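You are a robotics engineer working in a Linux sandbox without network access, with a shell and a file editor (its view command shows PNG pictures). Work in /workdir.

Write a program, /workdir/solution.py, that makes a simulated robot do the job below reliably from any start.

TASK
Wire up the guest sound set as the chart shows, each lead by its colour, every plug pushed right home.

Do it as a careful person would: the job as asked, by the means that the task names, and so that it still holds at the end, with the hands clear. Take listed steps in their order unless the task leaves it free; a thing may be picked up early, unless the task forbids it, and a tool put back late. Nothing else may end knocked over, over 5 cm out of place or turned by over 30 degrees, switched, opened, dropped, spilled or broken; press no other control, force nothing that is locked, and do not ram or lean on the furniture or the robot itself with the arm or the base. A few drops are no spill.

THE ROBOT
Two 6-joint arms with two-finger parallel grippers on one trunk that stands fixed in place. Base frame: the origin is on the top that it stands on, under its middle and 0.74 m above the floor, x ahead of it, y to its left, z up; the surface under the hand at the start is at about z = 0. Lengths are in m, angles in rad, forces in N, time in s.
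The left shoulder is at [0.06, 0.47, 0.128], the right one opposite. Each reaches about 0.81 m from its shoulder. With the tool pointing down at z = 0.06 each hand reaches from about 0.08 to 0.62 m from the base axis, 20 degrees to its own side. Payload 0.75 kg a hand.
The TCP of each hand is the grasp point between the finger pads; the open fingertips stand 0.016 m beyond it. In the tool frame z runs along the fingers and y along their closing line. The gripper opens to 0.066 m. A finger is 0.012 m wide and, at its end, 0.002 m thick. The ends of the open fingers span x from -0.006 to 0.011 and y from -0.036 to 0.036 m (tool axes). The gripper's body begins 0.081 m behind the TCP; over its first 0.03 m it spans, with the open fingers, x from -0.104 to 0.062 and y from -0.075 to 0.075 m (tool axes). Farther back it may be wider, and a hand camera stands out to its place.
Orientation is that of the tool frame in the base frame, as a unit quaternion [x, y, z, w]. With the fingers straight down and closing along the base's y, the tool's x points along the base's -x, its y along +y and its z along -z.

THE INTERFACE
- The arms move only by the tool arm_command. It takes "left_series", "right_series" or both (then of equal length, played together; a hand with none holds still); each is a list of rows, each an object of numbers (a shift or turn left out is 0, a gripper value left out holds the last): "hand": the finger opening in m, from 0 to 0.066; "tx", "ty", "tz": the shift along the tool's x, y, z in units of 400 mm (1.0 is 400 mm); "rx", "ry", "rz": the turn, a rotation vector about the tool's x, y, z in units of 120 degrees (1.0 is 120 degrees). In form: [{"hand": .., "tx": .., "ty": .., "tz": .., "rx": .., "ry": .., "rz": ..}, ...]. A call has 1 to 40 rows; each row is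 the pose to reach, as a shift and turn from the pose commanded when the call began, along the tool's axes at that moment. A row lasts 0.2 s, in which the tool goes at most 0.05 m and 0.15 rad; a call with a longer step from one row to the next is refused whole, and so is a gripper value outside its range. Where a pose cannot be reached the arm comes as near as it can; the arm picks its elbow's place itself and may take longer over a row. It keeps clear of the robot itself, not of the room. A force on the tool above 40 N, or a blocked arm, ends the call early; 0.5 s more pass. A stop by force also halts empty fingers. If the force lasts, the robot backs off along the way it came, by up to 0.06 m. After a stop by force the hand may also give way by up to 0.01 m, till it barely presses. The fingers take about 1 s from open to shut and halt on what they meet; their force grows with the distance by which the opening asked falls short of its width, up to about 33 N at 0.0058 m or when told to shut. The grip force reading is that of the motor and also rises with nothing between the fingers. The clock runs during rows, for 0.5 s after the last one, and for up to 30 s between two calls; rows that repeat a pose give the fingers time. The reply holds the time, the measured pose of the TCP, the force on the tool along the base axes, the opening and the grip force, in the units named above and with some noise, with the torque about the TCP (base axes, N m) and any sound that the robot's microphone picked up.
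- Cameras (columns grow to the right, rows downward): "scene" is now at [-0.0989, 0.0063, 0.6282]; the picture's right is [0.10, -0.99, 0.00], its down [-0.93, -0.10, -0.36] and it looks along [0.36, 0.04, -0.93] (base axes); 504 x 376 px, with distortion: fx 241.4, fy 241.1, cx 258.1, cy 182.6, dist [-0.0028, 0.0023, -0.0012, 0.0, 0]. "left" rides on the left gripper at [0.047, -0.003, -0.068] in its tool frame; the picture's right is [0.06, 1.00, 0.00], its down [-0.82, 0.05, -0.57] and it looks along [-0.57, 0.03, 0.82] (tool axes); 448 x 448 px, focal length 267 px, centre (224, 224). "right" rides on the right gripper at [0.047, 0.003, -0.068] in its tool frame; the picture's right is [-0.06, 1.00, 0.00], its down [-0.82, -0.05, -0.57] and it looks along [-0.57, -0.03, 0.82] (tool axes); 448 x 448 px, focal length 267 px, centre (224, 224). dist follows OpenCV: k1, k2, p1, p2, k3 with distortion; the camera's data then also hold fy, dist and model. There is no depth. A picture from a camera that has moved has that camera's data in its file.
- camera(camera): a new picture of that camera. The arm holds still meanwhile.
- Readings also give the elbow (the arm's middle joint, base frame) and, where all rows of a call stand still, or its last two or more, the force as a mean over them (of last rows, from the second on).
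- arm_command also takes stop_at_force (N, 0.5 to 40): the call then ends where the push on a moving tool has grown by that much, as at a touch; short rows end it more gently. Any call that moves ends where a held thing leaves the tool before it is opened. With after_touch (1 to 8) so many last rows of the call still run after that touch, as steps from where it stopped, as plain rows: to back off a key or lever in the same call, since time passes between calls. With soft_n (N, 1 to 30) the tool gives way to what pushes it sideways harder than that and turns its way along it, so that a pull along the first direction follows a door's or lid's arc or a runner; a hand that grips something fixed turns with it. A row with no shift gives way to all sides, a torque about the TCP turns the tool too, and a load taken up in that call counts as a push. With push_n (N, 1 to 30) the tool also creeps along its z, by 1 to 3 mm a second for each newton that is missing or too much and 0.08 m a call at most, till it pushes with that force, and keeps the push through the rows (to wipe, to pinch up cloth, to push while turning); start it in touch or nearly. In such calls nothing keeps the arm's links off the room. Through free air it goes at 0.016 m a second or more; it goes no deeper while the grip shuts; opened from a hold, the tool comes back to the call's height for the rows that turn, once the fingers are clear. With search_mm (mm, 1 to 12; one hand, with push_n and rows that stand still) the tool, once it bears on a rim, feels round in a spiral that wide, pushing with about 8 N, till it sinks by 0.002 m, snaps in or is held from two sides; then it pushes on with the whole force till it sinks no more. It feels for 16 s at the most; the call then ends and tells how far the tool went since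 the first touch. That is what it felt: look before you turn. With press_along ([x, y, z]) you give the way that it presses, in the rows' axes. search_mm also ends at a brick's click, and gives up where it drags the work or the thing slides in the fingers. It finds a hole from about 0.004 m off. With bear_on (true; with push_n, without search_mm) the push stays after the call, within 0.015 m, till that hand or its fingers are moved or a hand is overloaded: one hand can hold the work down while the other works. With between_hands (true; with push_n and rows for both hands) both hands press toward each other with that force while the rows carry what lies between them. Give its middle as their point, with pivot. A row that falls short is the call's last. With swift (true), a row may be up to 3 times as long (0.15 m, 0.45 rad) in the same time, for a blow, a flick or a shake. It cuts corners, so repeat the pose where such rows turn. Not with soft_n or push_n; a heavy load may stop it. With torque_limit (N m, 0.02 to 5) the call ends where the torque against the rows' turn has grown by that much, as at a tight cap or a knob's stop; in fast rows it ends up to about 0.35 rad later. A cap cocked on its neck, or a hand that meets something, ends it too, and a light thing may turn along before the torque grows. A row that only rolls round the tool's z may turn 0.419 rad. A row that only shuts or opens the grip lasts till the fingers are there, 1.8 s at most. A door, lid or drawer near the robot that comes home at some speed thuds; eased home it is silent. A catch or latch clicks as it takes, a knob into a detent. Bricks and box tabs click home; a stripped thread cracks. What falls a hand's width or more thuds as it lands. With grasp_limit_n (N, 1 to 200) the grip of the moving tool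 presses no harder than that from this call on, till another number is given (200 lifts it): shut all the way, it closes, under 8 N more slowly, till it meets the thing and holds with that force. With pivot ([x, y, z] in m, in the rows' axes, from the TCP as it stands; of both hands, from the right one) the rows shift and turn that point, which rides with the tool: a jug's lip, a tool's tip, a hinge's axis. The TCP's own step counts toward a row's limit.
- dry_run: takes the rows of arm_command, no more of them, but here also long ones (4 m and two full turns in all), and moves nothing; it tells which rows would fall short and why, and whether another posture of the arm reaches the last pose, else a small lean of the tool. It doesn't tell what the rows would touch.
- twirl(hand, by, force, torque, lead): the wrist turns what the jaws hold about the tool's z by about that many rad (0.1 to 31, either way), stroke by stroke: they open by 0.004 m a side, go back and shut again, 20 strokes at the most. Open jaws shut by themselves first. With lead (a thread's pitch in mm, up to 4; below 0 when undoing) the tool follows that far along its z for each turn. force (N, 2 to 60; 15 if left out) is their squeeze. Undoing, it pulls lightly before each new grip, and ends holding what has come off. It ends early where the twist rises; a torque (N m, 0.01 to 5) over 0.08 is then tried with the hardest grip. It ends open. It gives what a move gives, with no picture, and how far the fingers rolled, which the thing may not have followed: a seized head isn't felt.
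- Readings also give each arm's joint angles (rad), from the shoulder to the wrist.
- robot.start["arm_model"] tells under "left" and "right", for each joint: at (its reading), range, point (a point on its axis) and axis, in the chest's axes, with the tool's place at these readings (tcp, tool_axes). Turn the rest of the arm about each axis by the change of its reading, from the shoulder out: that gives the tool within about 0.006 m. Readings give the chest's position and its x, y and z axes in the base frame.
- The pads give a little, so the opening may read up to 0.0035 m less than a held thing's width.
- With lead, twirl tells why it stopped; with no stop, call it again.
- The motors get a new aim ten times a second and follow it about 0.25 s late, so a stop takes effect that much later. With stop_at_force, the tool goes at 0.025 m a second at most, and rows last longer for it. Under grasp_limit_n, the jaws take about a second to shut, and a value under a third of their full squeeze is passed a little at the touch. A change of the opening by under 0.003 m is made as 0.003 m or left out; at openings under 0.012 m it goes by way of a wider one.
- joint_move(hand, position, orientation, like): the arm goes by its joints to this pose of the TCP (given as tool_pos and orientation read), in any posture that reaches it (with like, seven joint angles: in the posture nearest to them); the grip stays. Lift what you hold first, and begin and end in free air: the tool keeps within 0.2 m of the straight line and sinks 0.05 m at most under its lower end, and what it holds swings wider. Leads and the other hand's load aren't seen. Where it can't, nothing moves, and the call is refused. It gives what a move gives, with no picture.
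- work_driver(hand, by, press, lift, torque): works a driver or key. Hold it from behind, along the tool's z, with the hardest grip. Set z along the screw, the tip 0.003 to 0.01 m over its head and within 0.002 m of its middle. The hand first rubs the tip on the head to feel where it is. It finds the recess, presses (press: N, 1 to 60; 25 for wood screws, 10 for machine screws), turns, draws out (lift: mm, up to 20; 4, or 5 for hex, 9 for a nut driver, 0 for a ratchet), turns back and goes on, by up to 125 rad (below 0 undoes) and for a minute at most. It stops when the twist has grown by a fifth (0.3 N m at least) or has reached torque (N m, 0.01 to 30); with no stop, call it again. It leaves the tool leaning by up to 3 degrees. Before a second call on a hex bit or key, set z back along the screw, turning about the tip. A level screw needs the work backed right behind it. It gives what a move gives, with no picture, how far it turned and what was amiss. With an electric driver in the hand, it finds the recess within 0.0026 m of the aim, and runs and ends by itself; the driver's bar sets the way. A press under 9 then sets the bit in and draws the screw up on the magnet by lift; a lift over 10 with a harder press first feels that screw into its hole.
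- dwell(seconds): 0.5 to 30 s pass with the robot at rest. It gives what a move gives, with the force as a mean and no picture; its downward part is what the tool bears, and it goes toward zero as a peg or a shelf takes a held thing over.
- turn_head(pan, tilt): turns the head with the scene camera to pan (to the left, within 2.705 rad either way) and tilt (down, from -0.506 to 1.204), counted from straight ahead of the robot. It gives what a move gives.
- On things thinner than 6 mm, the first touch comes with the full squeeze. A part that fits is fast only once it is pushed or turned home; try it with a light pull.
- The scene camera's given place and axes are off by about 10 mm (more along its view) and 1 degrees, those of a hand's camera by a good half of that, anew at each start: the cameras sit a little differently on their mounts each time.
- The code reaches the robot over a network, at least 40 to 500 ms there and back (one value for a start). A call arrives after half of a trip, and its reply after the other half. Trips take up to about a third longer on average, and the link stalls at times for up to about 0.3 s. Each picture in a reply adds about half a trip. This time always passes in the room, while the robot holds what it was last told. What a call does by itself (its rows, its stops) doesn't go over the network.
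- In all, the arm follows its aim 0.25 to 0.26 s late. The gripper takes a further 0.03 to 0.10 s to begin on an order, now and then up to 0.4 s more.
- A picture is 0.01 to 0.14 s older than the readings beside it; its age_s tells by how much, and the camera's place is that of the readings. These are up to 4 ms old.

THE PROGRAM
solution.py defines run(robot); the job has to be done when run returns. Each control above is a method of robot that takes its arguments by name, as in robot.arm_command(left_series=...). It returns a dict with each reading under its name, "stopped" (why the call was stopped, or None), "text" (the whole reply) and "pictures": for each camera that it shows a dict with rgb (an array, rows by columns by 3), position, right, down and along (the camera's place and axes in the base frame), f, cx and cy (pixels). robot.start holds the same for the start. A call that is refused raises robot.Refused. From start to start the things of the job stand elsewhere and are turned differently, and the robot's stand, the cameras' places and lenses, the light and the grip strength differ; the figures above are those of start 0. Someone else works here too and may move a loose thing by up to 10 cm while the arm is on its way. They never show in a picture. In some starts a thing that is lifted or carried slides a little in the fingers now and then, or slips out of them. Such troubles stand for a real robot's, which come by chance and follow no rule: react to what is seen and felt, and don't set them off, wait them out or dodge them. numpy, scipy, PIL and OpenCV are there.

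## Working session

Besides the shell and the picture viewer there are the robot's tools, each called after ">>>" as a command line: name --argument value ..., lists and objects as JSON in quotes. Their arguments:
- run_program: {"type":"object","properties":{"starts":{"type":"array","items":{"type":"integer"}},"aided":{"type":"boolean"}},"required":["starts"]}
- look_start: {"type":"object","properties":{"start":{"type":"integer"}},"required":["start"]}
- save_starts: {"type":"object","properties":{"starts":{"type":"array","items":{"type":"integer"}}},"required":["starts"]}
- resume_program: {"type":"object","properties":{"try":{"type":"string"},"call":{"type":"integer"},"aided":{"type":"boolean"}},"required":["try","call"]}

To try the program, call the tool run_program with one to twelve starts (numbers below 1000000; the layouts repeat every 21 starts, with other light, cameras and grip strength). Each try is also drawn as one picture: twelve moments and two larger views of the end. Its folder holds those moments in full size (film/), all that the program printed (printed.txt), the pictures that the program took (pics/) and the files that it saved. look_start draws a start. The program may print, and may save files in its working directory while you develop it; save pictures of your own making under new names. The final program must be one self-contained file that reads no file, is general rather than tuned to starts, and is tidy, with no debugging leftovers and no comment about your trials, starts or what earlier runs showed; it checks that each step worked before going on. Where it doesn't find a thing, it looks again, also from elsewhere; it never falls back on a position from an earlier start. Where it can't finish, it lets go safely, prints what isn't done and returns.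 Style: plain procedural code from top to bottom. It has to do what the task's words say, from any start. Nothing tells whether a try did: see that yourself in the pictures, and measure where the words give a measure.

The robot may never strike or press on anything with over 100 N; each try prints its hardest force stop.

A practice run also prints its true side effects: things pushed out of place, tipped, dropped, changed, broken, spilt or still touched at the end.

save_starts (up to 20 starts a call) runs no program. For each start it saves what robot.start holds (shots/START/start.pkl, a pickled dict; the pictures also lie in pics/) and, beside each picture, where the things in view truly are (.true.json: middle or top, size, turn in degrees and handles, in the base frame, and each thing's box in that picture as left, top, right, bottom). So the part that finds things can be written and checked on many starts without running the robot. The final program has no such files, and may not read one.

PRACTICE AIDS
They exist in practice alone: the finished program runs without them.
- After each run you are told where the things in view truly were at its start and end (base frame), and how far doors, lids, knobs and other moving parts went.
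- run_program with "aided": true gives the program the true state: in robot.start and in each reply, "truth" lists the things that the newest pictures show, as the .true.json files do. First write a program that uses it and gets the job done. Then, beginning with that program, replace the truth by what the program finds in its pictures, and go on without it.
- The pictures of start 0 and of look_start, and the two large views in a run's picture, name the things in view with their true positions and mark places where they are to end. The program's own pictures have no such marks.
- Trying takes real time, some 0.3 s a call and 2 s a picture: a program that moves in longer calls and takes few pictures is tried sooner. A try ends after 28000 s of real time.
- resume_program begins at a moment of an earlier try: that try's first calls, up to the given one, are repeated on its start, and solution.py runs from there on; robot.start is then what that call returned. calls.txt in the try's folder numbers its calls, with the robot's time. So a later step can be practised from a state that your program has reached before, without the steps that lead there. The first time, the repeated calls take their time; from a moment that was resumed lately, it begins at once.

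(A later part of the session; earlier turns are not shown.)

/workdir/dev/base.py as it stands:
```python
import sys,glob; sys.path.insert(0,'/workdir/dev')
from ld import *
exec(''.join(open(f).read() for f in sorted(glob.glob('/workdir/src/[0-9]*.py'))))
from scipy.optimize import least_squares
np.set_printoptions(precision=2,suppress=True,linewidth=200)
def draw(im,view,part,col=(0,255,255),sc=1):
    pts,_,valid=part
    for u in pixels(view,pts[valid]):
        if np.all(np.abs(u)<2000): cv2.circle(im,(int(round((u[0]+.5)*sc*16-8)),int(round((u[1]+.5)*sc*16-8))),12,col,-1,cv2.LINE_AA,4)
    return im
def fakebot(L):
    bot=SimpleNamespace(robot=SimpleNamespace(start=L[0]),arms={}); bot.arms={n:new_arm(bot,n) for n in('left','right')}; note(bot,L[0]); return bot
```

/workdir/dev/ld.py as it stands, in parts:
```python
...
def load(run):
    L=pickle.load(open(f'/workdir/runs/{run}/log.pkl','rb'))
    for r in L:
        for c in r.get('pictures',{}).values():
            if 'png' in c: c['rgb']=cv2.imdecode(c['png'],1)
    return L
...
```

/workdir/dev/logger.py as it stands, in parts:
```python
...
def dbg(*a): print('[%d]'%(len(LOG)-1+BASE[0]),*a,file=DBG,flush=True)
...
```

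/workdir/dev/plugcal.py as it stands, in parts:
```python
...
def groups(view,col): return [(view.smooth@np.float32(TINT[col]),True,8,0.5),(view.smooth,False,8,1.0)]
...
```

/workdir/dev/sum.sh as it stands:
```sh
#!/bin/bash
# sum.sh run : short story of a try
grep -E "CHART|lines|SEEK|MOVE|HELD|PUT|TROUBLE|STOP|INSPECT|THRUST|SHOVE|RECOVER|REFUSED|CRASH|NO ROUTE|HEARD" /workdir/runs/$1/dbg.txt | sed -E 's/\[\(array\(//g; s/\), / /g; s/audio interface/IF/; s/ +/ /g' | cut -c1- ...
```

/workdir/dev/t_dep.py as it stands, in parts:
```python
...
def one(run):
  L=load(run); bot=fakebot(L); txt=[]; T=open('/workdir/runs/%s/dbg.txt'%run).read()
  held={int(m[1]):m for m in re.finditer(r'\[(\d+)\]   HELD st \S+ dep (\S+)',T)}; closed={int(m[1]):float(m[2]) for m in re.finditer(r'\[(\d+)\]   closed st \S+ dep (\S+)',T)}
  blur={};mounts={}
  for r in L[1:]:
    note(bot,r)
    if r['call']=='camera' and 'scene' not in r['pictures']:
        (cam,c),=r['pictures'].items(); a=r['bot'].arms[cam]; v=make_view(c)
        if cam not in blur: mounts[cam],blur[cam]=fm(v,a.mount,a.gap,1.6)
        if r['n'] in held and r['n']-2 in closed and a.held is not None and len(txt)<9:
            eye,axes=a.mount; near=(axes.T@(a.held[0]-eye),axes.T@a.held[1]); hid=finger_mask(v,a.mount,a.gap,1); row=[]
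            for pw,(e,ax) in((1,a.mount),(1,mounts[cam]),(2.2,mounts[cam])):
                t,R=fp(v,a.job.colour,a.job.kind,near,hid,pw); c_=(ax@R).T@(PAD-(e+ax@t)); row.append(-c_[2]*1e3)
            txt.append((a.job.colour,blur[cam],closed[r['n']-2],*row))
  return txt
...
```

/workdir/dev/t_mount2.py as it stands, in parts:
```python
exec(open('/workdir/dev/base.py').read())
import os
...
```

View /workdir/view/m.png

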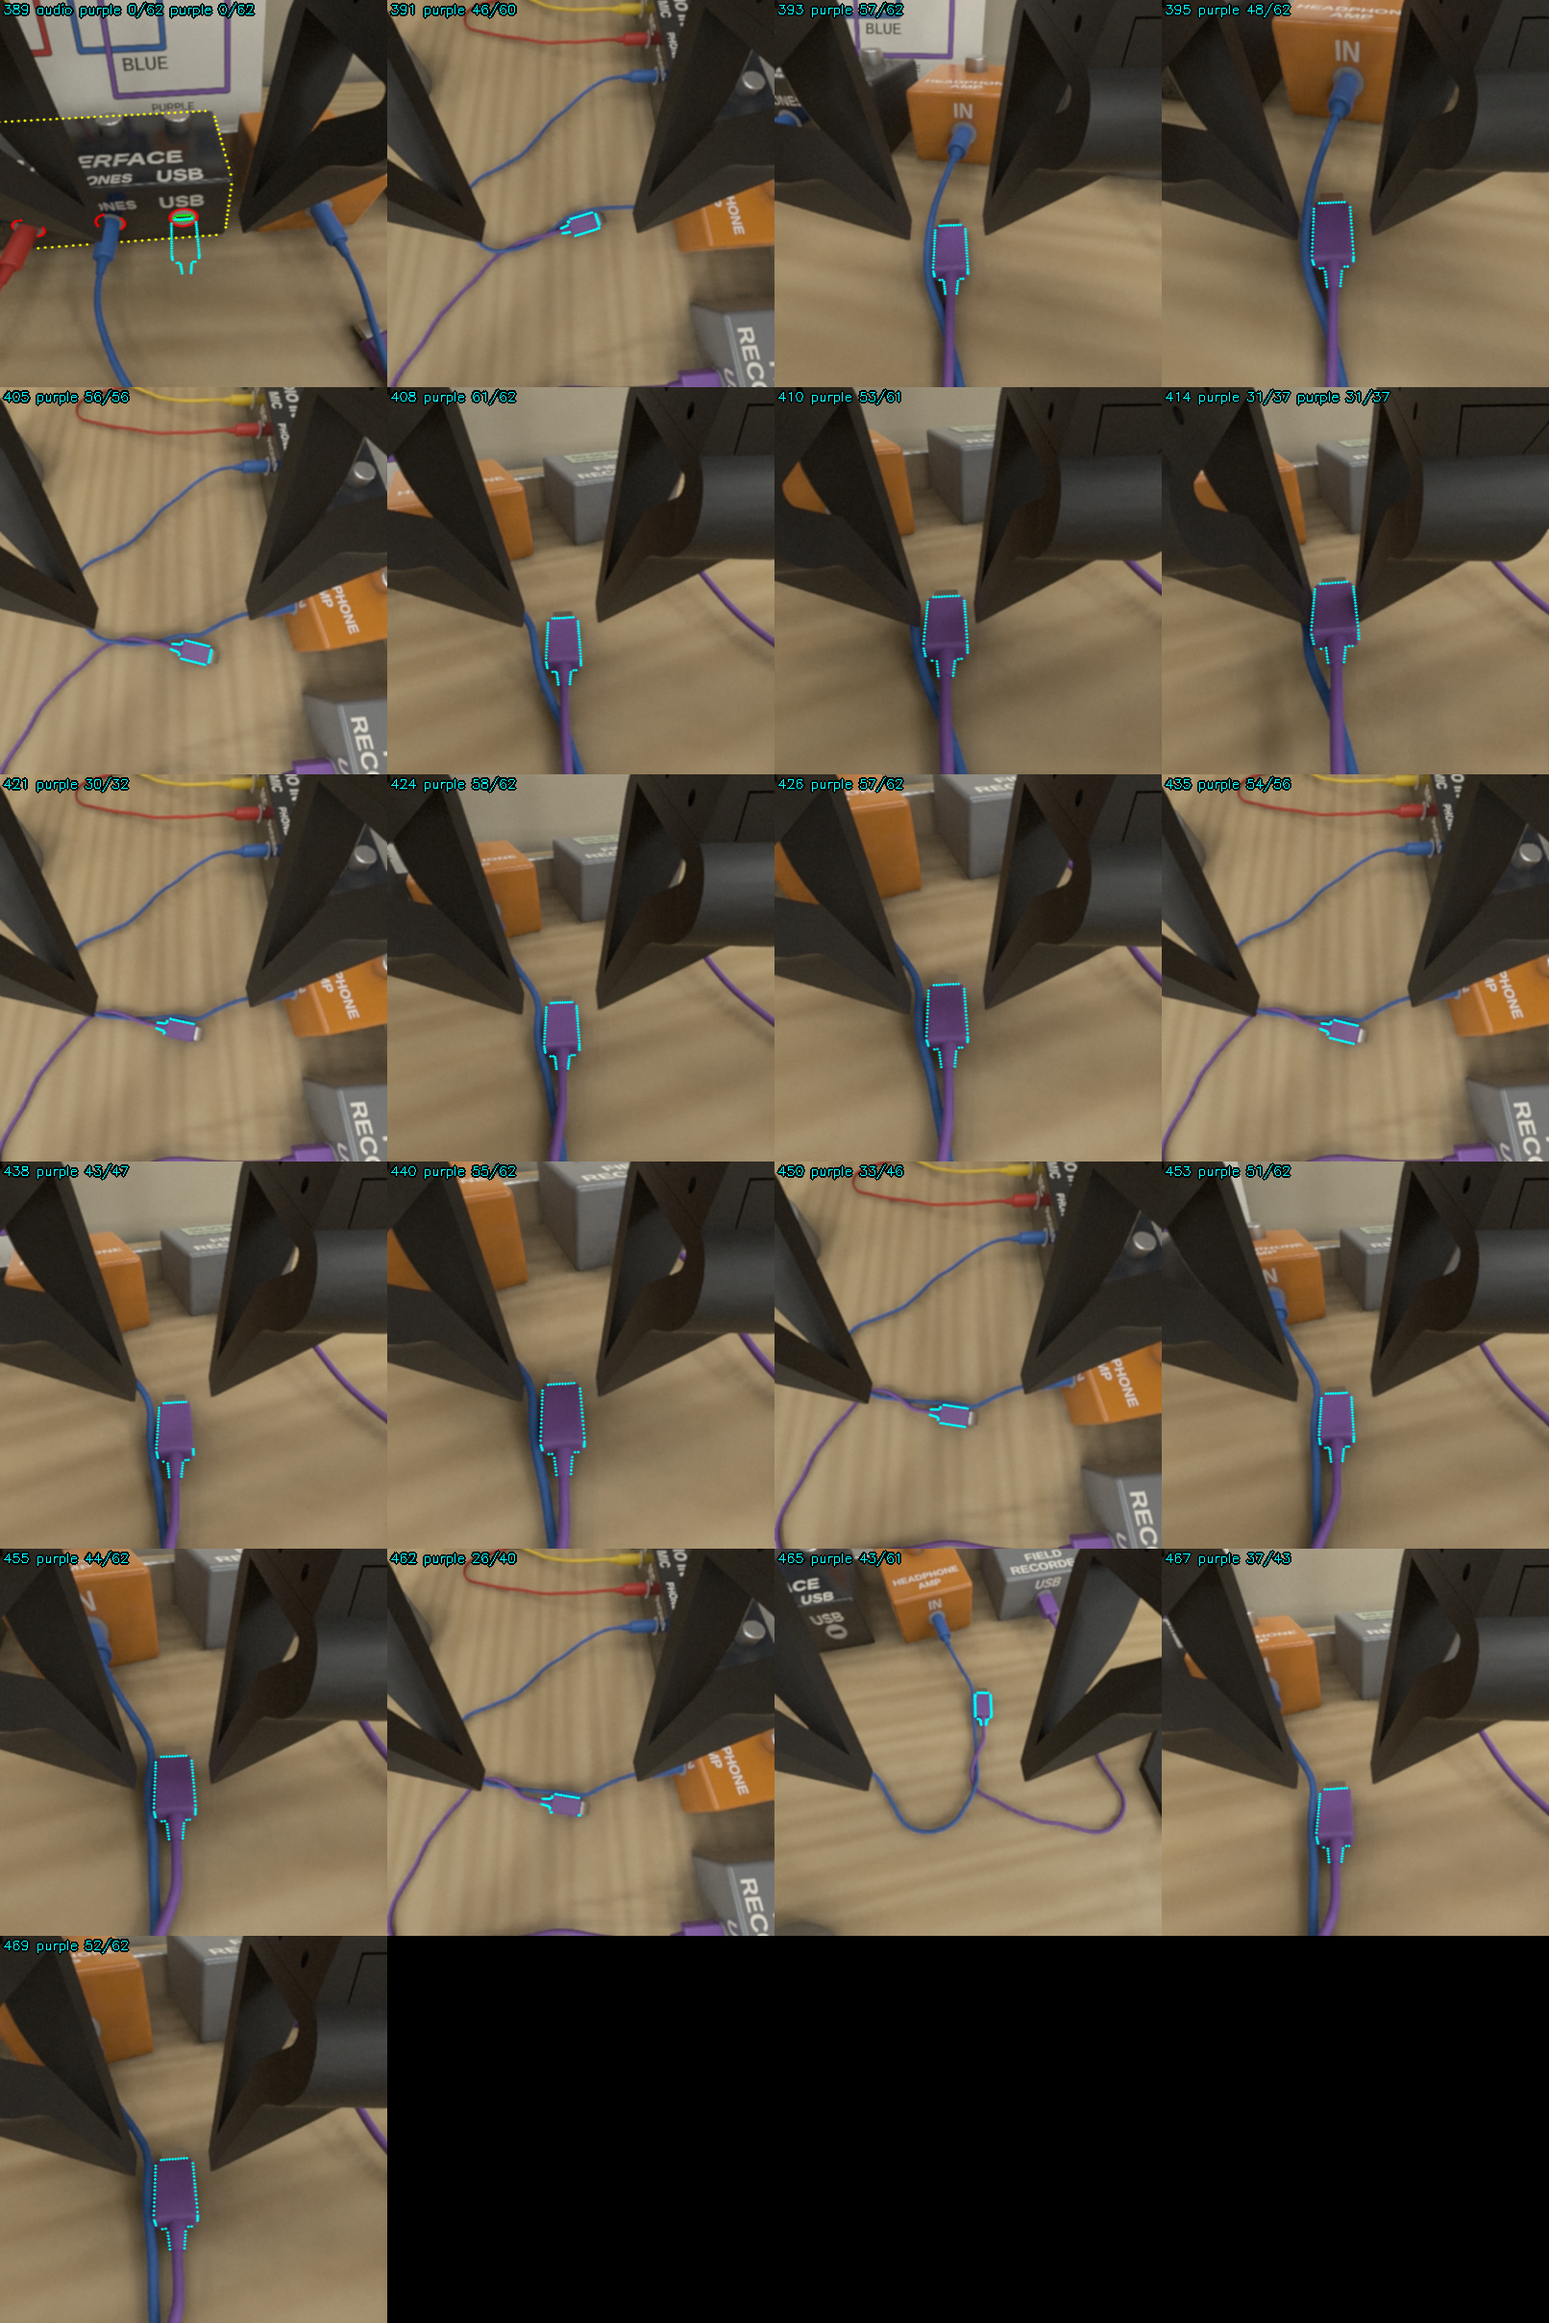

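```bash
cd /workdir && sed -n '/^\[56[0-9]\]/,$p' runs/027_start16/dbg.txt | grep -vE "push|watch|see_box" | cut -c1-150 | head -24; echo; sed -n '/^\[39[5-9]\]/,/^\[44[0-9]\]/p' runs/027_start14/dbg.txt | grep -vE "push|watch|see_box" | cut -c1-150 | head -40;  grep -E "HELD|closed|settled" runs/027_start32/dbg.txt | cut -c1-120; python3 dev/show.py 027_start14 4 0.8 400-440
```

```text
[561] PUT DOWN [ 209.3 -264.1    7. ]
[561] TROUBLE in connect the purple plug cannot be taken squarely
[561] RECOVER the purple plug cannot be taken squarely
[563] CONNECT purple audio interface
[565] INSPECT purple audio interface False out 4.5 (0, 62) [] [(array([381.,  10.,  39.]), -90.0, 0)]
[567]  find [('0.85', '[ 232.5 -244.6    5.6] h-15 p0')]
[567]   lying [ 233.  -244.1    5.5] h-13 p-0 (56, 56)
[567] SEEK purple audio interface [ 233.  -244.1    5.5] h-13 p-0
[567]   grasp firm st -19 gap 32 tilt 15 lean 0 floor 0.3 turn 0 cords 0
[570]   lying [ 229.8 -240.7    5.4] h-12 p-4 (43, 43)
[570]   grasp firm st -15 gap 24 tilt 15 lean 0 floor 0.3 turn 0 cords 318
[572]   lying [ 229.6 -241.     4.1] h-12 p-3 (60, 61)
[573]   settled [-0.4  1.5  2.5] [-4.1 -1.3 10.2]
[574]   closed st -14.5 dep 1.5 tilt 18.6 yaw -0.0 roll 0.0 gap 16.8
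[576]   HELD st -17.3 dep 2.1 tilt 20.2 yaw 0.5 roll 0.6 gap 16.8 True
[597] HEARD snap
[598]   THRUST True
[602] INSPECT purple audio interface True out -0.0 (62, 62) [(array([315., -75.,  30.]), -90.0, 90)] [(array([381.,  10.,  39.]), -90.0, 0)]
[602] CONNECT yellow jingle player
[605] INSPECT yellow jingle player True out -0.5 (67, 67) [(array([318., 341.,  30.]), -90.0, 90)] [(array([381., 341.,  32.]), -90.0, 0)]
[605] CONNECT red mic preamp
[607] INSPECT red mic preamp True out 0.2 (66, 66) [(array([325., 205.,  30.]), -90.0, 90)] [(array([381., 205.,  37.]), -90.0, 0)]
[607] CONNECT red audio interface
[609] INSPECT red audio interface True out 0.7 (66, 66) [(array([325.,  40.,  30.]), -90.0, 90)] [(array([381.,  10.,  39.]), -90.0, 0)]

[400] HEARD snap
[401]   THRUST True
[405] INSPECT blue audio interface True out -0.3 (64, 64) [(array([326., -14.,  30.]), -90.0, 90)] [(array([381.,  16.,  39.]), -90.0, 0)]
[405] CONNECT purple audio interface
[407] INSPECT purple audio interface False out 4.5 (0, 62) [] [(array([381.,  16.,  39.]), -90.0, 0)]
[409]  find [('1.26', '[62.6 -5.9  5.6] h105 p0'), ('0.67', '[ 82.7 -62.7   5.6] h-67 p0')]
[409]   lying [64.3 -7.   4.6] h100 p1 (53, 54)
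[409] SEEK purple audio interface [64.3 -7.   4.6] h100 p1
[409]   grasp firm st -15 gap 28 tilt 22 lean 18 floor 0.3 turn 0 cords 0
[411]   lying None (39, 61)
[411] TROUBLE in grab the purple plug is no longer where it was
[411] RECOVER the purple plug is no longer where it was
[413] CONNECT purple audio interface
[416] INSPECT purple audio interface False out 4.5 (0, 62) [] [(array([381.,  16.,  39.]), -90.0, 0)]
[418]  find [('1.27', '[62.6 -4.8  5.6] h105 p0'), ('0.72', '[ 82.7 -61.6   5.6] h-67 p0')]
[418]   lying [64.8 -7.4  4. ] h100 p0 (41, 41)
[418] SEEK purple audio interface [64.8 -7.4  4. ] h100 p0
[418]   grasp firm st -19 gap 32 tilt 22 lean 18 floor 0.3 turn 0 cords 0
[420]   lying [ 67.8 -13.1   5.5] h100 p0 (47, 61)
[420]   grasp firm st -19 gap 24 tilt 15 lean 18 floor 0.3 turn 0 cords 0
[422]   lying [ 68.  -14.    6.4] h101 p-1 (46, 61)
[423]   settled [0.3 0.6 0.1] [-1.  -5.2  0.6]
[424]   closed st -18.4 dep -0.5 tilt 16.1 yaw -0.0 roll 0.0 gap 17.5
[426]   HELD st -18.5 dep -1.9 tilt 15.6 yaw -0.9 roll 8.5 gap 17.3 False
[430] PUT DOWN [123.2 -15.8   7.7]
[432]  find [('1.26', '[120.5   4.9   5.6] h90 p0'), ('0.62', '[125.5 -56.5   5.6] h-83 p0')]
[432]   lying [120.6   4.3   3. ] h86 p1 (58, 61)
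[432] SEEK purple audio interface [120.6   4.3   3. ] h86 p1
[432]   grasp firm st -19 gap 32 tilt 15 lean 0 floor 0.3 turn 0 cords 0
[434]   lying [122.   -2.5   5.4] h86 p-0 (62, 62)
[434]   grasp firm st -19 gap 32 tilt 15 lean 0 floor 0.3 turn 0 cords 0
[436]   lying [122.6  -3.1   5.4] h86 p-0 (62, 62)
[439]   settled [ 0.1 -0.4  0.1] [ 0.7 -6.6  2.6]
[440]   closed st -18.3 dep 3.9 tilt 15.1 yaw -0.0 roll 0.0 gap 17.0
[102]   settled [-1.7  0.4  2.8] [-1.3  4.2 14.6]
[103]   closed st -18.6 dep 1.5 tilt 13.1 yaw -0.0 roll 0.0 gap 10.6
[105]   HELD st -19.2 dep 1.7 tilt 13.3 yaw -0.4 roll 0.0 gap 10.6 False
[117]   settled [ 0.7 -0.1  2.3] [-2.9 14.2 11.4]
[118]   closed st -17.8 dep 2.0 tilt 13.3 yaw -0.0 roll 0.0 gap 10.6
[120]   HELD st -16.0 dep 2.3 tilt 13.7 yaw -0.2 roll 0.0 gap 10.6 True
[158]   settled [ 0.7 -0.2  1.6] [-1.9  5.5  5.5]
[159]   closed st -17.6 dep 3.7 tilt 12.8 yaw -0.0 roll 0.0 gap 12.5
[161]   HELD st -17.1 dep 3.4 tilt 12.0 yaw 0.7 roll 0.0 gap 12.5 True
[203]   settled [-0.5  1.5  0.2] [-4.7 12.3 15.2]
[204]   closed st -19.4 dep 5.1 tilt 12.8 yaw -0.0 roll 0.0 gap 12.5
[206]   HELD st -18.0 dep 3.1 tilt 12.0 yaw 0.5 roll 0.0 gap 12.5 True
[250]   settled [0.6 0.8 3.5] [ 1.3  4.4 13.8]
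[251]   closed st -18.6 dep 0.8 tilt 11.8 yaw -0.0 roll 0.0 gap 10.6
[253]   HELD st -18.8 dep 1.6 tilt 11.9 yaw 0.3 roll 0.0 gap 10.6 False
[264]   settled [0.2 1.1 2.3] [ 0.3  4.6 11.9]
[265]   closed st -19.0 dep 2.0 tilt 13.2 yaw 0.0 roll 0.0 gap 10.6
[267]   HELD st -18.4 dep 2.0 tilt 12.5 yaw -0.2 roll 0.0 gap 10.6 True
[309]   settled [-1.3  0.7 -0.4] [ 0.6  3.2 -2.2]
[310]   closed st -16.7 dep 4.4 tilt 15.3 yaw -0.0 roll 0.0 gap 16.7
[312]   HELD st -16.1 dep 3.5 tilt 15.7 yaw -0.4 roll 0.2 gap 16.7 True
[346]   settled [-0.2  0.7  0.1] [-3.5 -4.9  1.6]
[347]   closed st -17.1 dep 5.2 tilt 13.1 yaw 0.0 roll 0.0 gap 12.5
[349]   HELD st -17.4 dep 5.0 tilt 13.6 yaw -0.4 roll -0.0 gap 12.5 True
[393]   settled [ 1.9 -0.2  0.3] [-0.1 -7.5  3.6]
[394]   closed st -17.5 dep 5.0 tilt 12.8 yaw 0.0 roll 0.0 gap 12.3
[396]   HELD st -17.5 dep 5.0 tilt 13.4 yaw -0.4 roll -0.0 gap 12.3 True
[437]   settled [0.8 0.3 0.6] [-1.  -1.3  9.4]
[438]   closed st -13.5 dep 3.4 tilt 15.5 yaw 0.0 roll 0.0 gap 16.7
[440]   HELD st -14.8 dep 3.5 tilt 14.4 yaw -0.0 roll 0.0 gap 16.7 True
```

View /workdir/view/m.png

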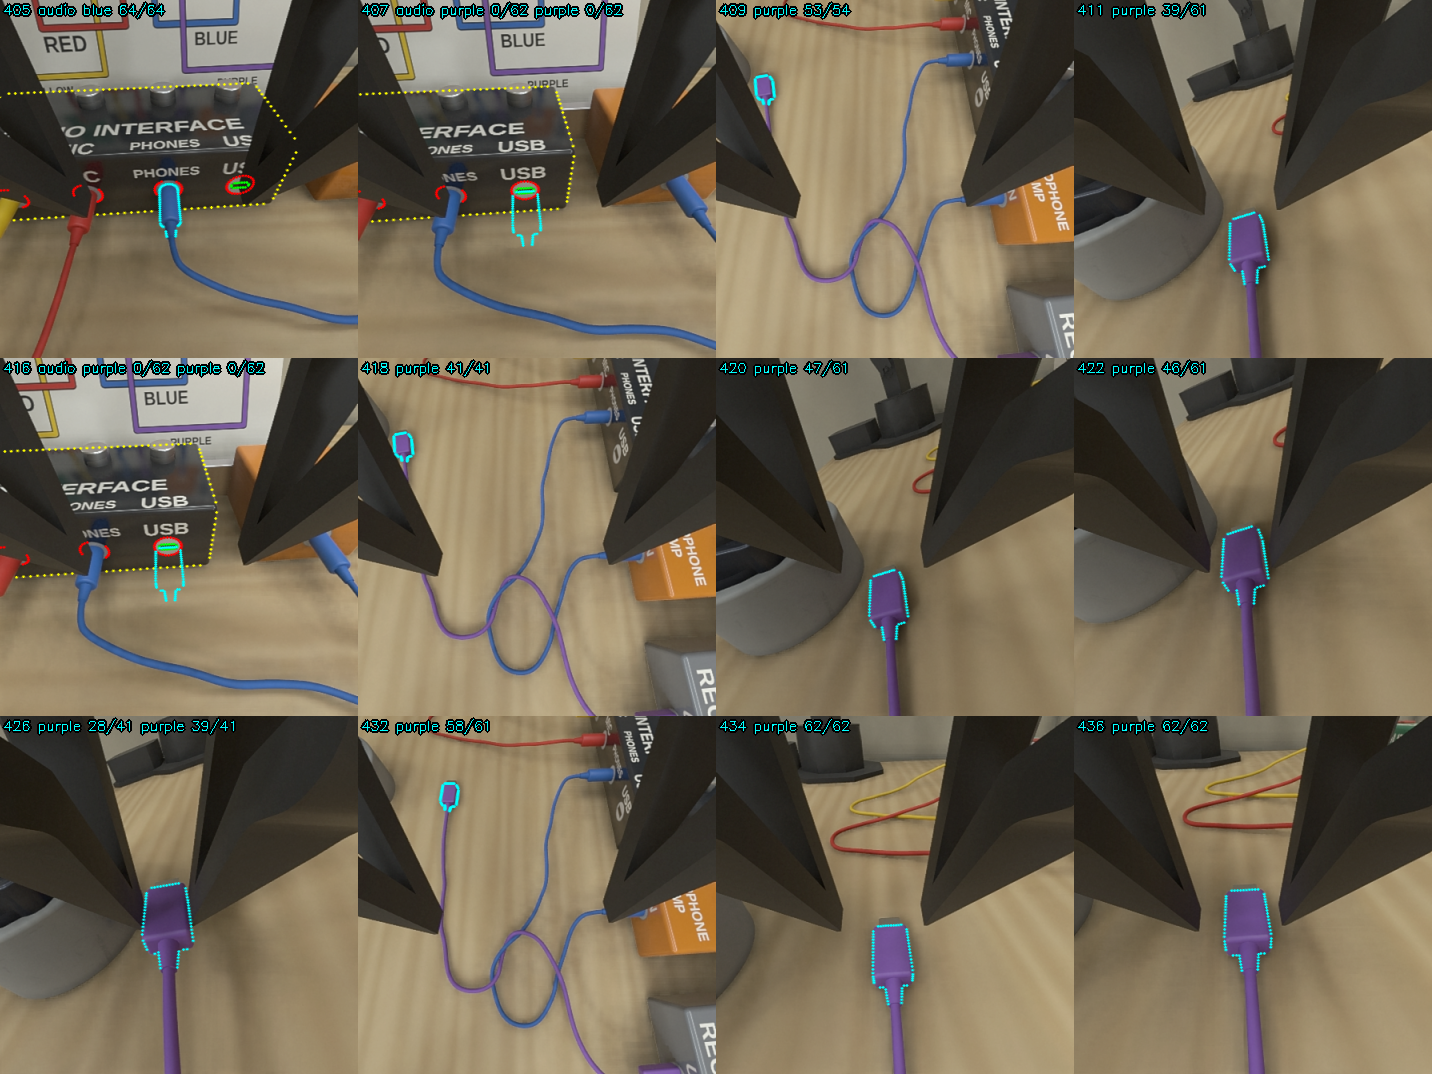

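```bash
cd /workdir && cat dev/t_bias.py; python3 dev/t_bias.py 027
```

```text
import re,sys,glob,numpy as np
np.set_printoptions(precision=1,suppress=True)
for f in sorted(sum([glob.glob('/workdir/runs/%s*/dbg.txt'%a) for a in sys.argv[1:]],[])):
    cur=[];job=None;out=[]
    for l in open(f):
        if 'CONNECT' in l: job=l.split('CONNECT')[1].split()[:2]
        m=re.search(r'push (\d+) tip \[(.*?)\] pad .* rot \[(.*?)\]',l)
        if m: cur.append([float(m[1])]+list(map(float,m[2].split()))+list(map(float,m[3].split())))
        if 'THRUST' in l:
            c=np.array(cur);cur=[]
            first=c[c[:,1]>-0.3][0] if (c[:,1]>-0.3).any() else c[-1]
            ins=c[(c[:,1]>3)]
            stall=(c[:,1]<2.2)&(c[:,0]>=3)
            out.append('%s %s %s first %s in %s end %s rot %s stall %d F %d'%(job[0][:3],job[1][:4],l.split()[-1][0],first[2:4],ins[:-1,2:4].mean(0) if len(ins)>1 else '-',c[-1,1:4],c[-1,4:],stall.sum(),c[:,0].max()))
    print(f.split('/')[-2]); print('\n'.join('  '+o for o in out))
027_start11
  yel jing F first [-0.1  0.7] in [-0.9 -0.4] end [20.  -0.9  0.9] rot [ 0.3 -0.1 -1.3] stall 0 F 21
  yel jing F first [-0.9 -1.7] in [-1.2 -1.1] end [18.9 -0.8 -0.3] rot [ 0.1 -0.3 -0.2] stall 0 F 26
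  yel jing T first [-0.7 -1.3] in [-1.4 -2.1] end [16.  -0.8 -0. ] rot [ 0.3 -0.4 -1.2] stall 0 F 23
  red mic T first [ 0.1 -0.2] in [-0.7  0. ] end [30.9 -0.6 -0.1] rot [ 0.3 -0.4 -0.7] stall 0 F 13
  red audi T first [-0.4  0.7] in [-0.7  0.2] end [30.4  0.   0.5] rot [ 0.2 -1.  -0. ] stall 0 F 16
  yel audi T first [0.7 0.3] in [-0.8  0.3] end [14.6  0.  -0.1] rot [ 0.2 -0.4 -0.8] stall 0 F 16
  pur fiel T first [-0.  -0.4] in [-0.  -0.7] end [ 9.3 -0.1 -0.5] rot [ 0.3 -0.1  0.3] stall 1 F 13
  blu head T first [ 0.2 -0.1] in [0.4 0. ] end [31.5 -0.5  0.9] rot [ 0.1 -0.6  0.1] stall 0 F 15
  blu audi T first [-1.  -0.3] in [0.  1.5] end [30.2 -0.1  2.1] rot [ 0.2 -1.8  0.6] stall 0 F 17
  pur audi T first [-0.1 -0.7] in [ 0.1 -0.6] end [ 9.3 -0.7 -0.8] rot [-0.8 -0.6  0.2] stall 0 F 14
027_start13
  yel jing T first [ 1.2 -0.1] in [0.2 0.6] end [16.7 -0.1  0.6] rot [-0.2 -1.1 -0.7] stall 0 F 18
  red mic T first [-0.7  1.1] in [-0.3  0.2] end [31.1  0.1 -0.2] rot [ 0.1  0.  -0.5] stall 0 F 15
  red audi T first [-0.7 -0.5] in [-0.9  0.9] end [30.8 -0.5  1.1] rot [-0.6 -0.8 -0.2] stall 0 F 17
  yel audi T first [-1.6  0.8] in [-0.2 -0. ] end [15.1 -0.1  0. ] rot [ 0.3 -0.4 -0.1] stall 0 F 16
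  pur fiel T first [-0.9 -1.3] in [ 0.1 -1.3] end [ 8.4 -0.3 -2.2] rot [ 0.1 -0.4  0.7] stall 1 F 12
  blu head T first [-1.9 -0.8] in [-0.9 -0.1] end [32.7 -2.   2.7] rot [-0.  -1.4  1. ] stall 0 F 22
  blu audi T first [-1.3  1.5] in [0.7 1.4] end [30.9 -0.1  1.6] rot [-0.2 -1.8  0.8] stall 0 F 20
  pur audi T first [ 0.1 -0.1] in [ 0.8 -0.1] end [ 9.3  0.1 -0.4] rot [-0.3 -0.6  0.3] stall 0 F 14
027_start14
  yel jing T first [-1.   0.6] in [-0.7  0.2] end [15.7 -0.3 -0.3] rot [ 0.  -1.2  0.1] stall 0 F 13
  red mic T first [-0.7  0. ] in [-0.4  0.6] end [31.2 -0.7  1. ] rot [-0.4 -0.6 -0.6] stall 0 F 20
  red audi T first [ 0.  -0.5] in [-0.1  0.7] end [31.7  0.1  1.6] rot [ 0.1 -1.2  0.1] stall 0 F 18
  yel audi T first [ 1.3 -0.7] in [-0.   0.1] end [16.2  0.3  0.3] rot [ 0.  -0.6 -1. ] stall 0 F 15
  pur fiel T first [0.2 0. ] in [-0.5 -0.2] end [ 9.  -1.3 -0.6] rot [ 0.4 -0.1  0.2] stall 0 F 15
  blu head T first [-1.4 -0.6] in [-0.1 -0.2] end [30.5 -0.1 -0.3] rot [-0.1  0.2  0.6] stall 0 F 15
  blu audi T first [-0.2  0.2] in [0.7 1.2] end [30.7  0.7  1.3] rot [ 0.1 -0.8  0.7] stall 0 F 14
  pur audi T first [2.2 3.4] in [1.4 0.3] end [8.8 1.2 0.5] rot [-0.3 -0.5  0.7] stall 0 F 16
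027_start16
  yel jing T first [0.9 0.1] in [ 0.4 -1.5] end [17.6  0.2 -1.1] rot [-0.2 -0.1 -0.1] stall 0 F 13
  red mic T first [-0.8  1. ] in [-0.1  0.6] end [30.6  0.1  1.1] rot [-0.5 -0.9 -0.5] stall 0 F 16
  red audi T first [-0.5  0.9] in [-0.5  0.4] end [29.  -0.6  1.2] rot [ 0.2 -0.8 -0.4] stall 0 F 14
  yel audi T first [-0.8  1.3] in [-0.4 -0.2] end [16.4 -0.8  0.1] rot [ 0.4 -0.5 -0.7] stall 0 F 15
  pur fiel T first [ 0.8 -1.2] in [ 0.3 -1. ] end [10.1  0.6 -1. ] rot [0.3 0.  0. ] stall 0 F 13
  blu head T first [1.3 1.6] in [ 0.5 -0.1] end [34.3  0.6  2.5] rot [-0.2 -1.6  0.3] stall 0 F 22
  blu audi T first [-1.7 -0.4] in [-0.1 -0.2] end [31.5  0.1 -0.3] rot [-0.4 -1.6  0.6] stall 0 F 18
  pur audi T first [0.1 0.2] in [ 0.2 -0.1] end [10.6 -0.  -0.6] rot [-0.2 -0.1  0.8] stall 0 F 15
027_start17
  yel jing T first [1.2 0.9] in [0.1 0.6] end [16.9 -0.2  0.3] rot [-0.7 -0.1 -0.5] stall 0 F 15
  red mic T first [ 0.2 -0.9] in [0.7 0. ] end [30.8 -0.1 -0. ] rot [ 0.2 -0.2 -0.8] stall 0 F 13
  red audi T first [-0.1  1.3] in [-0.9  1.1] end [29.9 -1.4  2.7] rot [-0.5 -0.8 -0.3] stall 0 F 16
  yel audi T first [0.3 0.7] in [-0.2  0.6] end [14.9 -0.4  0.9] rot [-0.2 -0.3 -1.1] stall 0 F 16
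  pur fiel T first [ 0.7 -0.2] in [ 0.5 -0. ] end [9.8 0.6 0.9] rot [ 0.2 -0.4  0.4] stall 0 F 14
  blu head T first [-1.2  1.2] in [-0.9  0.5] end [31.3 -1.1  1.2] rot [ 0.3 -1.7  0.1] stall 0 F 18
  blu audi T first [ 1.3 -0.7] in [0.1 0.6] end [30.1 -0.   1.2] rot [-0.3 -1.1  0.4] stall 0 F 15
  pur audi T first [-0.4 -0. ] in [0.2 0. ] end [ 8.9  0.2 -0.2] rot [-0.3 -0.4  0.5] stall 1 F 15
027_start3
  yel jing T first [0.5 0. ] in [-0.4 -1. ] end [16.2 -0.6 -0.7] rot [-0.1 -0.6 -0.7] stall 0 F 12
  red mic T first [ 0.3 -3.3] in [-0.7 -0.5] end [32.4 -1.3 -0.1] rot [-0.1 -0.7 -0.5] stall 0 F 16
  red audi T first [ 1.7 -0. ] in [-0.6  0.9] end [30.5 -0.2  0.7] rot [-0.5 -1.3 -0.6] stall 0 F 17
  yel audi T first [-0.5  0. ] in [-0.7 -0.7] end [17.2 -0.8 -0.9] rot [ 0.1 -0.3 -1. ] stall 0 F 20
  pur fiel T first [-1. -1.] in [ 0.3 -0.8] end [10.4 -0.  -0.3] rot [ 0.1 -0.1 -0.1] stall 0 F 12
  blu head T first [-1.  -0.6] in [-1.8 -0.2] end [32.2 -3.   0.2] rot [-0.9 -1.   0.5] stall 0 F 20
  blu audi T first [0.3 0.2] in [0.9 1.5] end [30.   0.9  1.6] rot [-0.7 -0.8  0.4] stall 0 F 15
  pur audi T first [1.3 0.3] in [ 0.5 -0.8] end [ 9.6  0.4 -0.4] rot [-0.3 -0.6  0.9] stall 0 F 15
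027_start30
  yel jing T first [0.8 0.8] in [ 0.4 -1.4] end [15.5  0.2  0. ] rot [-0.5 -1.2  0.2] stall 0 F 15
  red mic T first [-0.7 -0.1] in [-0.1  0.2] end [32.4 -0.4 -0.7] rot [ 0.  -0.3 -0.9] stall 0 F 17
  red audi T first [-0.2  1.7] in [-0.3  1.2] end [29.7 -0.   1. ] rot [ 0.4 -0.5 -0.7] stall 0 F 14
  yel audi T first [-0.8  2.1] in [-0.4 -0.7] end [15.2 -0.1 -0.4] rot [ 0.2  0.4 -0.3] stall 0 F 15
  pur fiel T first [-1.1 -0.3] in [ 0.  -0.5] end [ 9.9 -0.1 -0.4] rot [-0.3 -0.2  0.4] stall 0 F 15
  blu head T first [0.4 0. ] in [-0.2 -0.3] end [30.5  0.4  0.2] rot [-0.3 -0.3  0.5] stall 0 F 16
  blu audi T first [0.7 1.3] in [1.2 1.9] end [30.9  0.7  2.8] rot [ 0.5 -1.1  0.1] stall 0 F 16
  pur audi T first [-0.7 -0.9] in [ 1.2 -0.6] end [ 9.1  1.2 -0.8] rot [-0.5 -0.1  1.4] stall 0 F 15
027_start32
  yel jing T first [ 1.3 -0.9] in [-0.5 -1.4] end [16.5 -0.5 -1.7] rot [ 0.4  0.4 -0.2] stall 0 F 14
  red mic T first [ 0.9 -0.5] in [-0.7  0.1] end [33.3 -0.7  1.6] rot [-0.4 -1.5 -0.5] stall 0 F 20
  red audi T first [0.8 0.1] in [-0.8 -0.3] end [33.  -0.3  0. ] rot [ 0.1 -1.7 -0.8] stall 0 F 21
  yel audi T first [0.3 0.1] in [-1.5 -0.2] end [19.8 -0.8  0.1] rot [ 0.2 -0.8 -0.8] stall 0 F 23
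  pur fiel T first [ 0.5 -0.1] in [ 0.8 -0.1] end [10.   0.6 -0.4] rot [-0.3 -0.4  0.6] stall 0 F 14
  blu head T first [-2.1  0.1] in [0.1 0.4] end [33.2  0.7  0.8] rot [ 0.3 -2.   1. ] stall 0 F 23
  blu audi T first [-0.4  2.3] in [0.1 1.5] end [31.4 -0.3  1.9] rot [ 0.5 -1.6  0.6] stall 0 F 16
  pur audi T first [-1.4  1.4] in [0.2 0.2] end [ 9.8 -0.2 -0.3] rot [-0.5 -1.   0.3] stall 0 F 16
027_start37
  yel jing T first [-0.   0.6] in [ 0.  -0.5] end [17.  -0.5  0.2] rot [-0.4 -1.  -0.9] stall 0 F 20
  red mic T first [0.1 0.9] in [-0.5  0.4] end [30.1 -0.9  0.1] rot [-0.2 -1.1 -1.2] stall 0 F 16
  red audi T first [ 0.7 -0.2] in [0.  0.5] end [30.5  0.1  1.1] rot [-0.  -1.3 -0.6] stall 0 F 14
  yel audi T first [1.3 0.3] in [-0. -0.] end [15.2 -0.4  0.5] rot [ 0.4 -1.  -1. ] stall 0 F 15
  pur fiel T first [-0.7 -0.2] in [-0.3 -0.9] end [ 8.6 -0.3 -1.1] rot [ 0.  -0.7  0.3] stall 0 F 13
  blu head T first [-0.1 -0.8] in [-0.2 -0.9] end [31.  -0.4  0.8] rot [ 0.2 -0.9  0.5] stall 0 F 18
  blu audi T first [-0.3  0.8] in [-0.1  0.4] end [30.7 -0.   0.7] rot [-0.5 -1.2  0.4] stall 0 F 17
  pur audi T first [0.7 0.3] in [-0.1  0.2] end [10.3 -0.2  0.3] rot [-0.  -0.7  0.4] stall 0 F 17
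027_start38
  yel jing T first [-2.1  1.4] in [-0.1 -0.6] end [15.4 -0.1 -1.1] rot [ 0.  -0.4 -0.5] stall 0 F 14
  red mic T first [-0.6 -0.3] in [-0.7  0.6] end [30.  -0.3  0.7] rot [ 0.2 -1.1 -0.1] stall 0 F 14
  red audi T first [-2.1  1.4] in [-0.3  2.4] end [29.7 -0.5  1.7] rot [ 0.1 -1.  -0.7] stall 0 F 15
  yel audi T first [ 2.  -0.2] in [ 0.1 -0.4] end [16.3 -0.4 -0.1] rot [-0.  -0.6 -0.9] stall 0 F 20
  pur fiel F first [ 0.9 -0.6] in - end [0.4 2.8 0.8] rot [-0.   0.2  0.4] stall 2 F 9
  pur fiel T first [1.2 1.3] in [-0.1  0.3] end [10.  -0.5  0.5] rot [-0.1  0.1 -0.1] stall 0 F 15
  blu head T first [-1.6 -1.3] in [-2.  -1.1] end [31.1 -2.5 -0.7] rot [-0.4 -0.3  0.2] stall 0 F 12
  blu audi T first [-1.5 -0.4] in [-0.3  0.8] end [30.7 -0.4  1.2] rot [-0.3 -0.3 -0.1] stall 0 F 15
  pur audi T first [0.7 0.3] in [-0.1 -0.4] end [ 9.   0.8 -0.3] rot [ 0.  -0.9  0.5] stall 0 F 16
027_start40
  yel jing T first [1.7 0.2] in [-0.1 -0.3] end [16.5 -0.1  0.7] rot [ 0.5 -0.9 -0.7] stall 0 F 20
  red mic F first [0.9 0. ] in [-2.5  0.2] end [37.3 -3.4  2.7] rot [-0.7 -2.4 -0.5] stall 0 F 24
  red mic T first [-1.4 -0.6] in [-2.3 -0.2] end [31.  -2.8  0.7] rot [-0.3 -0.1  0.2] stall 0 F 9
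  red audi T first [1.  0.2] in [-0.6  0.4] end [31.2 -0.2  0.2] rot [ 0.5 -0.9 -0.7] stall 0 F 20
  yel audi T first [0.7 0.4] in [-0.5 -0.3] end [15.1 -0.8 -0.1] rot [ 0.2 -0.6 -0.7] stall 0 F 15
  pur fiel T first [ 0.7 -0.8] in [ 0.6 -0.6] end [ 9.2  0.2 -0.8] rot [ 0.1 -0.2  0.7] stall 0 F 13
  blu head T first [-0.3  0.8] in [0.  0.4] end [29.5 -0.  -0.3] rot [ 0.3 -0.6  0.7] stall 0 F 12
  blu audi T first [-0.4  0.2] in [0.6 1. ] end [30.6  0.3  2. ] rot [ 0.2 -1.3  0.2] stall 0 F 16
  pur audi T first [ 0.3 -0.5] in [ 0.9 -0.8] end [9.7 0.4 0.2] rot [-0.4 -0.5  0.7] stall 2 F 23
027_start8
  yel jing T first [-0.1  1. ] in [ 0.5 -1.3] end [15.4  0.9 -0.8] rot [-0.1 -0.3  0.3] stall 0 F 12
  red mic T first [ 0.2 -0.5] in [-1.   0.1] end [32.2 -1.5  0.1] rot [-0.2 -0.8 -1.5] stall 0 F 18
  red audi T first [1.7 0.7] in [-0.5  0.7] end [31.  -0.2  0.9] rot [ 0.1 -2.5 -0.8] stall 0 F 18
  yel audi T first [0.6 1.3] in [-0.7 -0.3] end [16.4 -0.9 -0.1] rot [ 0.3 -0.4 -0.4] stall 0 F 15
  pur fiel T first [ 0.3 -0.7] in [ 0.8 -0.3] end [ 9.5  0.4 -0.2] rot [0.2 0.2 0.4] stall 0 F 13
  blu head F first [-0.5 -0.1] in [1.9 0.3] end [22.4  4.6 -0. ] rot [-0.   0.1  0.7] stall 0 F 25
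  blu head T first [ 4.3 -0.4] in [4.3 0. ] end [32.9  3.2  0.4] rot [ 0.2 -0.7  0.1] stall 0 F 21
  blu audi T first [-1.6 -0.6] in [0.2 0.7] end [28.9  0.5  0.8] rot [ 0.6 -1.4  0.5] stall 0 F 13
  pur audi T first [ 0.3 -0.8] in [ 0.6 -0. ] end [ 8.8  0.  -0.7] rot [-0.4 -0.8  0.6] stall 1 F 16
```

```bash
cd /workdir && cat > dev/t_moved.py <<'EOF'
exec(open('/workdir/dev/base.py').read())
import os
for run in sorted(sum([glob.glob('/workdir/runs/%s*'%a) for a in sys.argv[1:]],[])):
    run=os.path.basename(run); L=load(run); last={}; out=[]
    ev={}
    for l in open('/workdir/runs/%s/dbg.txt'%run):
        if 'SEAT' in l or 'SEEK' in l: ev.setdefault(l.split()[2],int(l[1:l.index(']')]))
    for r in L:
        T=r.get('truth') or []
        n=r.get('n',0)
        names={}
        for t in T: names.setdefault(t['name'],[]).append(np.array(t['centre']))
        for k,ps in names.items():
            if 'lead' in k: continue
            first=ev.get(k.split()[0],1e9)
            if 'plug' in k:
                if k not in last:
                    if len(ps)==2: last[k]=ps
                    continue
                if n<=first:
                    d=max(min(np.linalg.norm(p-q) for q in last[k]) for p in ps)
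                    if d>0.015: out.append((n,k,round(d*1e3)));
                    if len(ps)==2: last[k]=ps
            else:
                if k in last and np.linalg.norm(ps[0]-last[k][0])>0.008 and not (first<n<first+40): out.append((n,k,((ps[0]-last[k][0])*1e3).round()[:2].tolist()))
                last[k]=ps
    print(run,out[:6])
EOF
python3 dev/t_moved.py 024 026 027; grep -l -i "slid\|not in the fingers\|left the tool" runs/02[4-7]*/dbg.txt
```

```text
024_start1 []
024_start10 []
024_start2 []
024_start4 []
024_start5 [(310, 'purple plug', 99)]
024_start6 []
026_start21 []
026_start24 []
026_start28 []
026_start29 []
026_start30 [(151, 'yellow plug', 43)]
026_start32 []
026_start34 [(145, 'yellow plug', 96)]
026_start35 []
026_start37 [(370, 'headphone amp', [-57.0, -27.0])]
026_start38 [(367, 'headphone amp', [-8.0, -10.0])]
026_start39 [(159, 'yellow plug', 25)]
026_start40 [(150, 'yellow plug', 25)]
027_start11 []
027_start13 []
027_start14 [(276, 'blue plug', 85)]
027_start16 []
027_start17 []
027_start3 []
027_start30 [(119, 'red plug', 63)]
027_start32 []
027_start37 []
027_start38 []
027_start40 []
027_start8 []
runs/024_start5/dbg.txt
runs/026_start37/dbg.txt
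```

```bash
cd /workdir && cat > dev/t_slide.py <<'EOF'
import re,sys,glob,numpy as np
for f in sorted(sum([glob.glob('/workdir/runs/%s*/dbg.txt'%a) for a in sys.argv[1:]],[])):
    prev=None;out=[]
    for l in open(f):
        m=re.search(r'st (\S+) dep (\S+) tilt (\S+)',l)
        if 'THRUST' in l or 'PUT' in l: prev=None
        if m and ('HELD' in l or 'watch' in l):
            v=np.array(list(map(float,m.groups())))
            if prev is not None and 'watch' in l and (np.abs(v-prev)>[1.5,1.5,4]).any(): out.append((l.split()[0],np.round(v-prev,1).tolist()))
            prev=v
    print(f.split('/')[-2],out)
EOF
python3 dev/t_slide.py 024 026 027 | grep -v "\[\]"; dev/sum.sh 024_start5 | grep -B3 -A6 "left the\|not in the" | head -30
```

```text
[418] INSPECT purple IF True out 7.3 (62, 62) [360., -64., 27.] -91.0, 97)] [431., 20., 39.] -90.0, 0)]
[420] INSPECT purple IF True out 7.3 (62, 62) [360., -64., 27.] -91.0, 97)] [431., 20., 39.] -90.0, 0)]
[420] SHOVE
[426] STOP stopped in row 2 (right hand): the held thing left the tool; the commanded pose is now the measured one
[427] THRUST False
[431] INSPECT purple IF False out 3.6 (14, 62) [359., -67., 6.] -49.0, 90)] [431., 20., 39.] -90.0, 0)]
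[433] INSPECT purple IF False out 3.2 (15, 62) [359., -67., 6.] -49.0, 90)] [431., 20., 39.] -90.0, 0)]
[435] SEEK purple IF [367.2 -55.4 2. ] h42 p0
[444] HELD st -17.6 dep -1.7 tilt 21.1 yaw -0.3 roll -2.1 gap 17.1 False
[448] PUT DOWN [297.5 -58.9 7.8]
```

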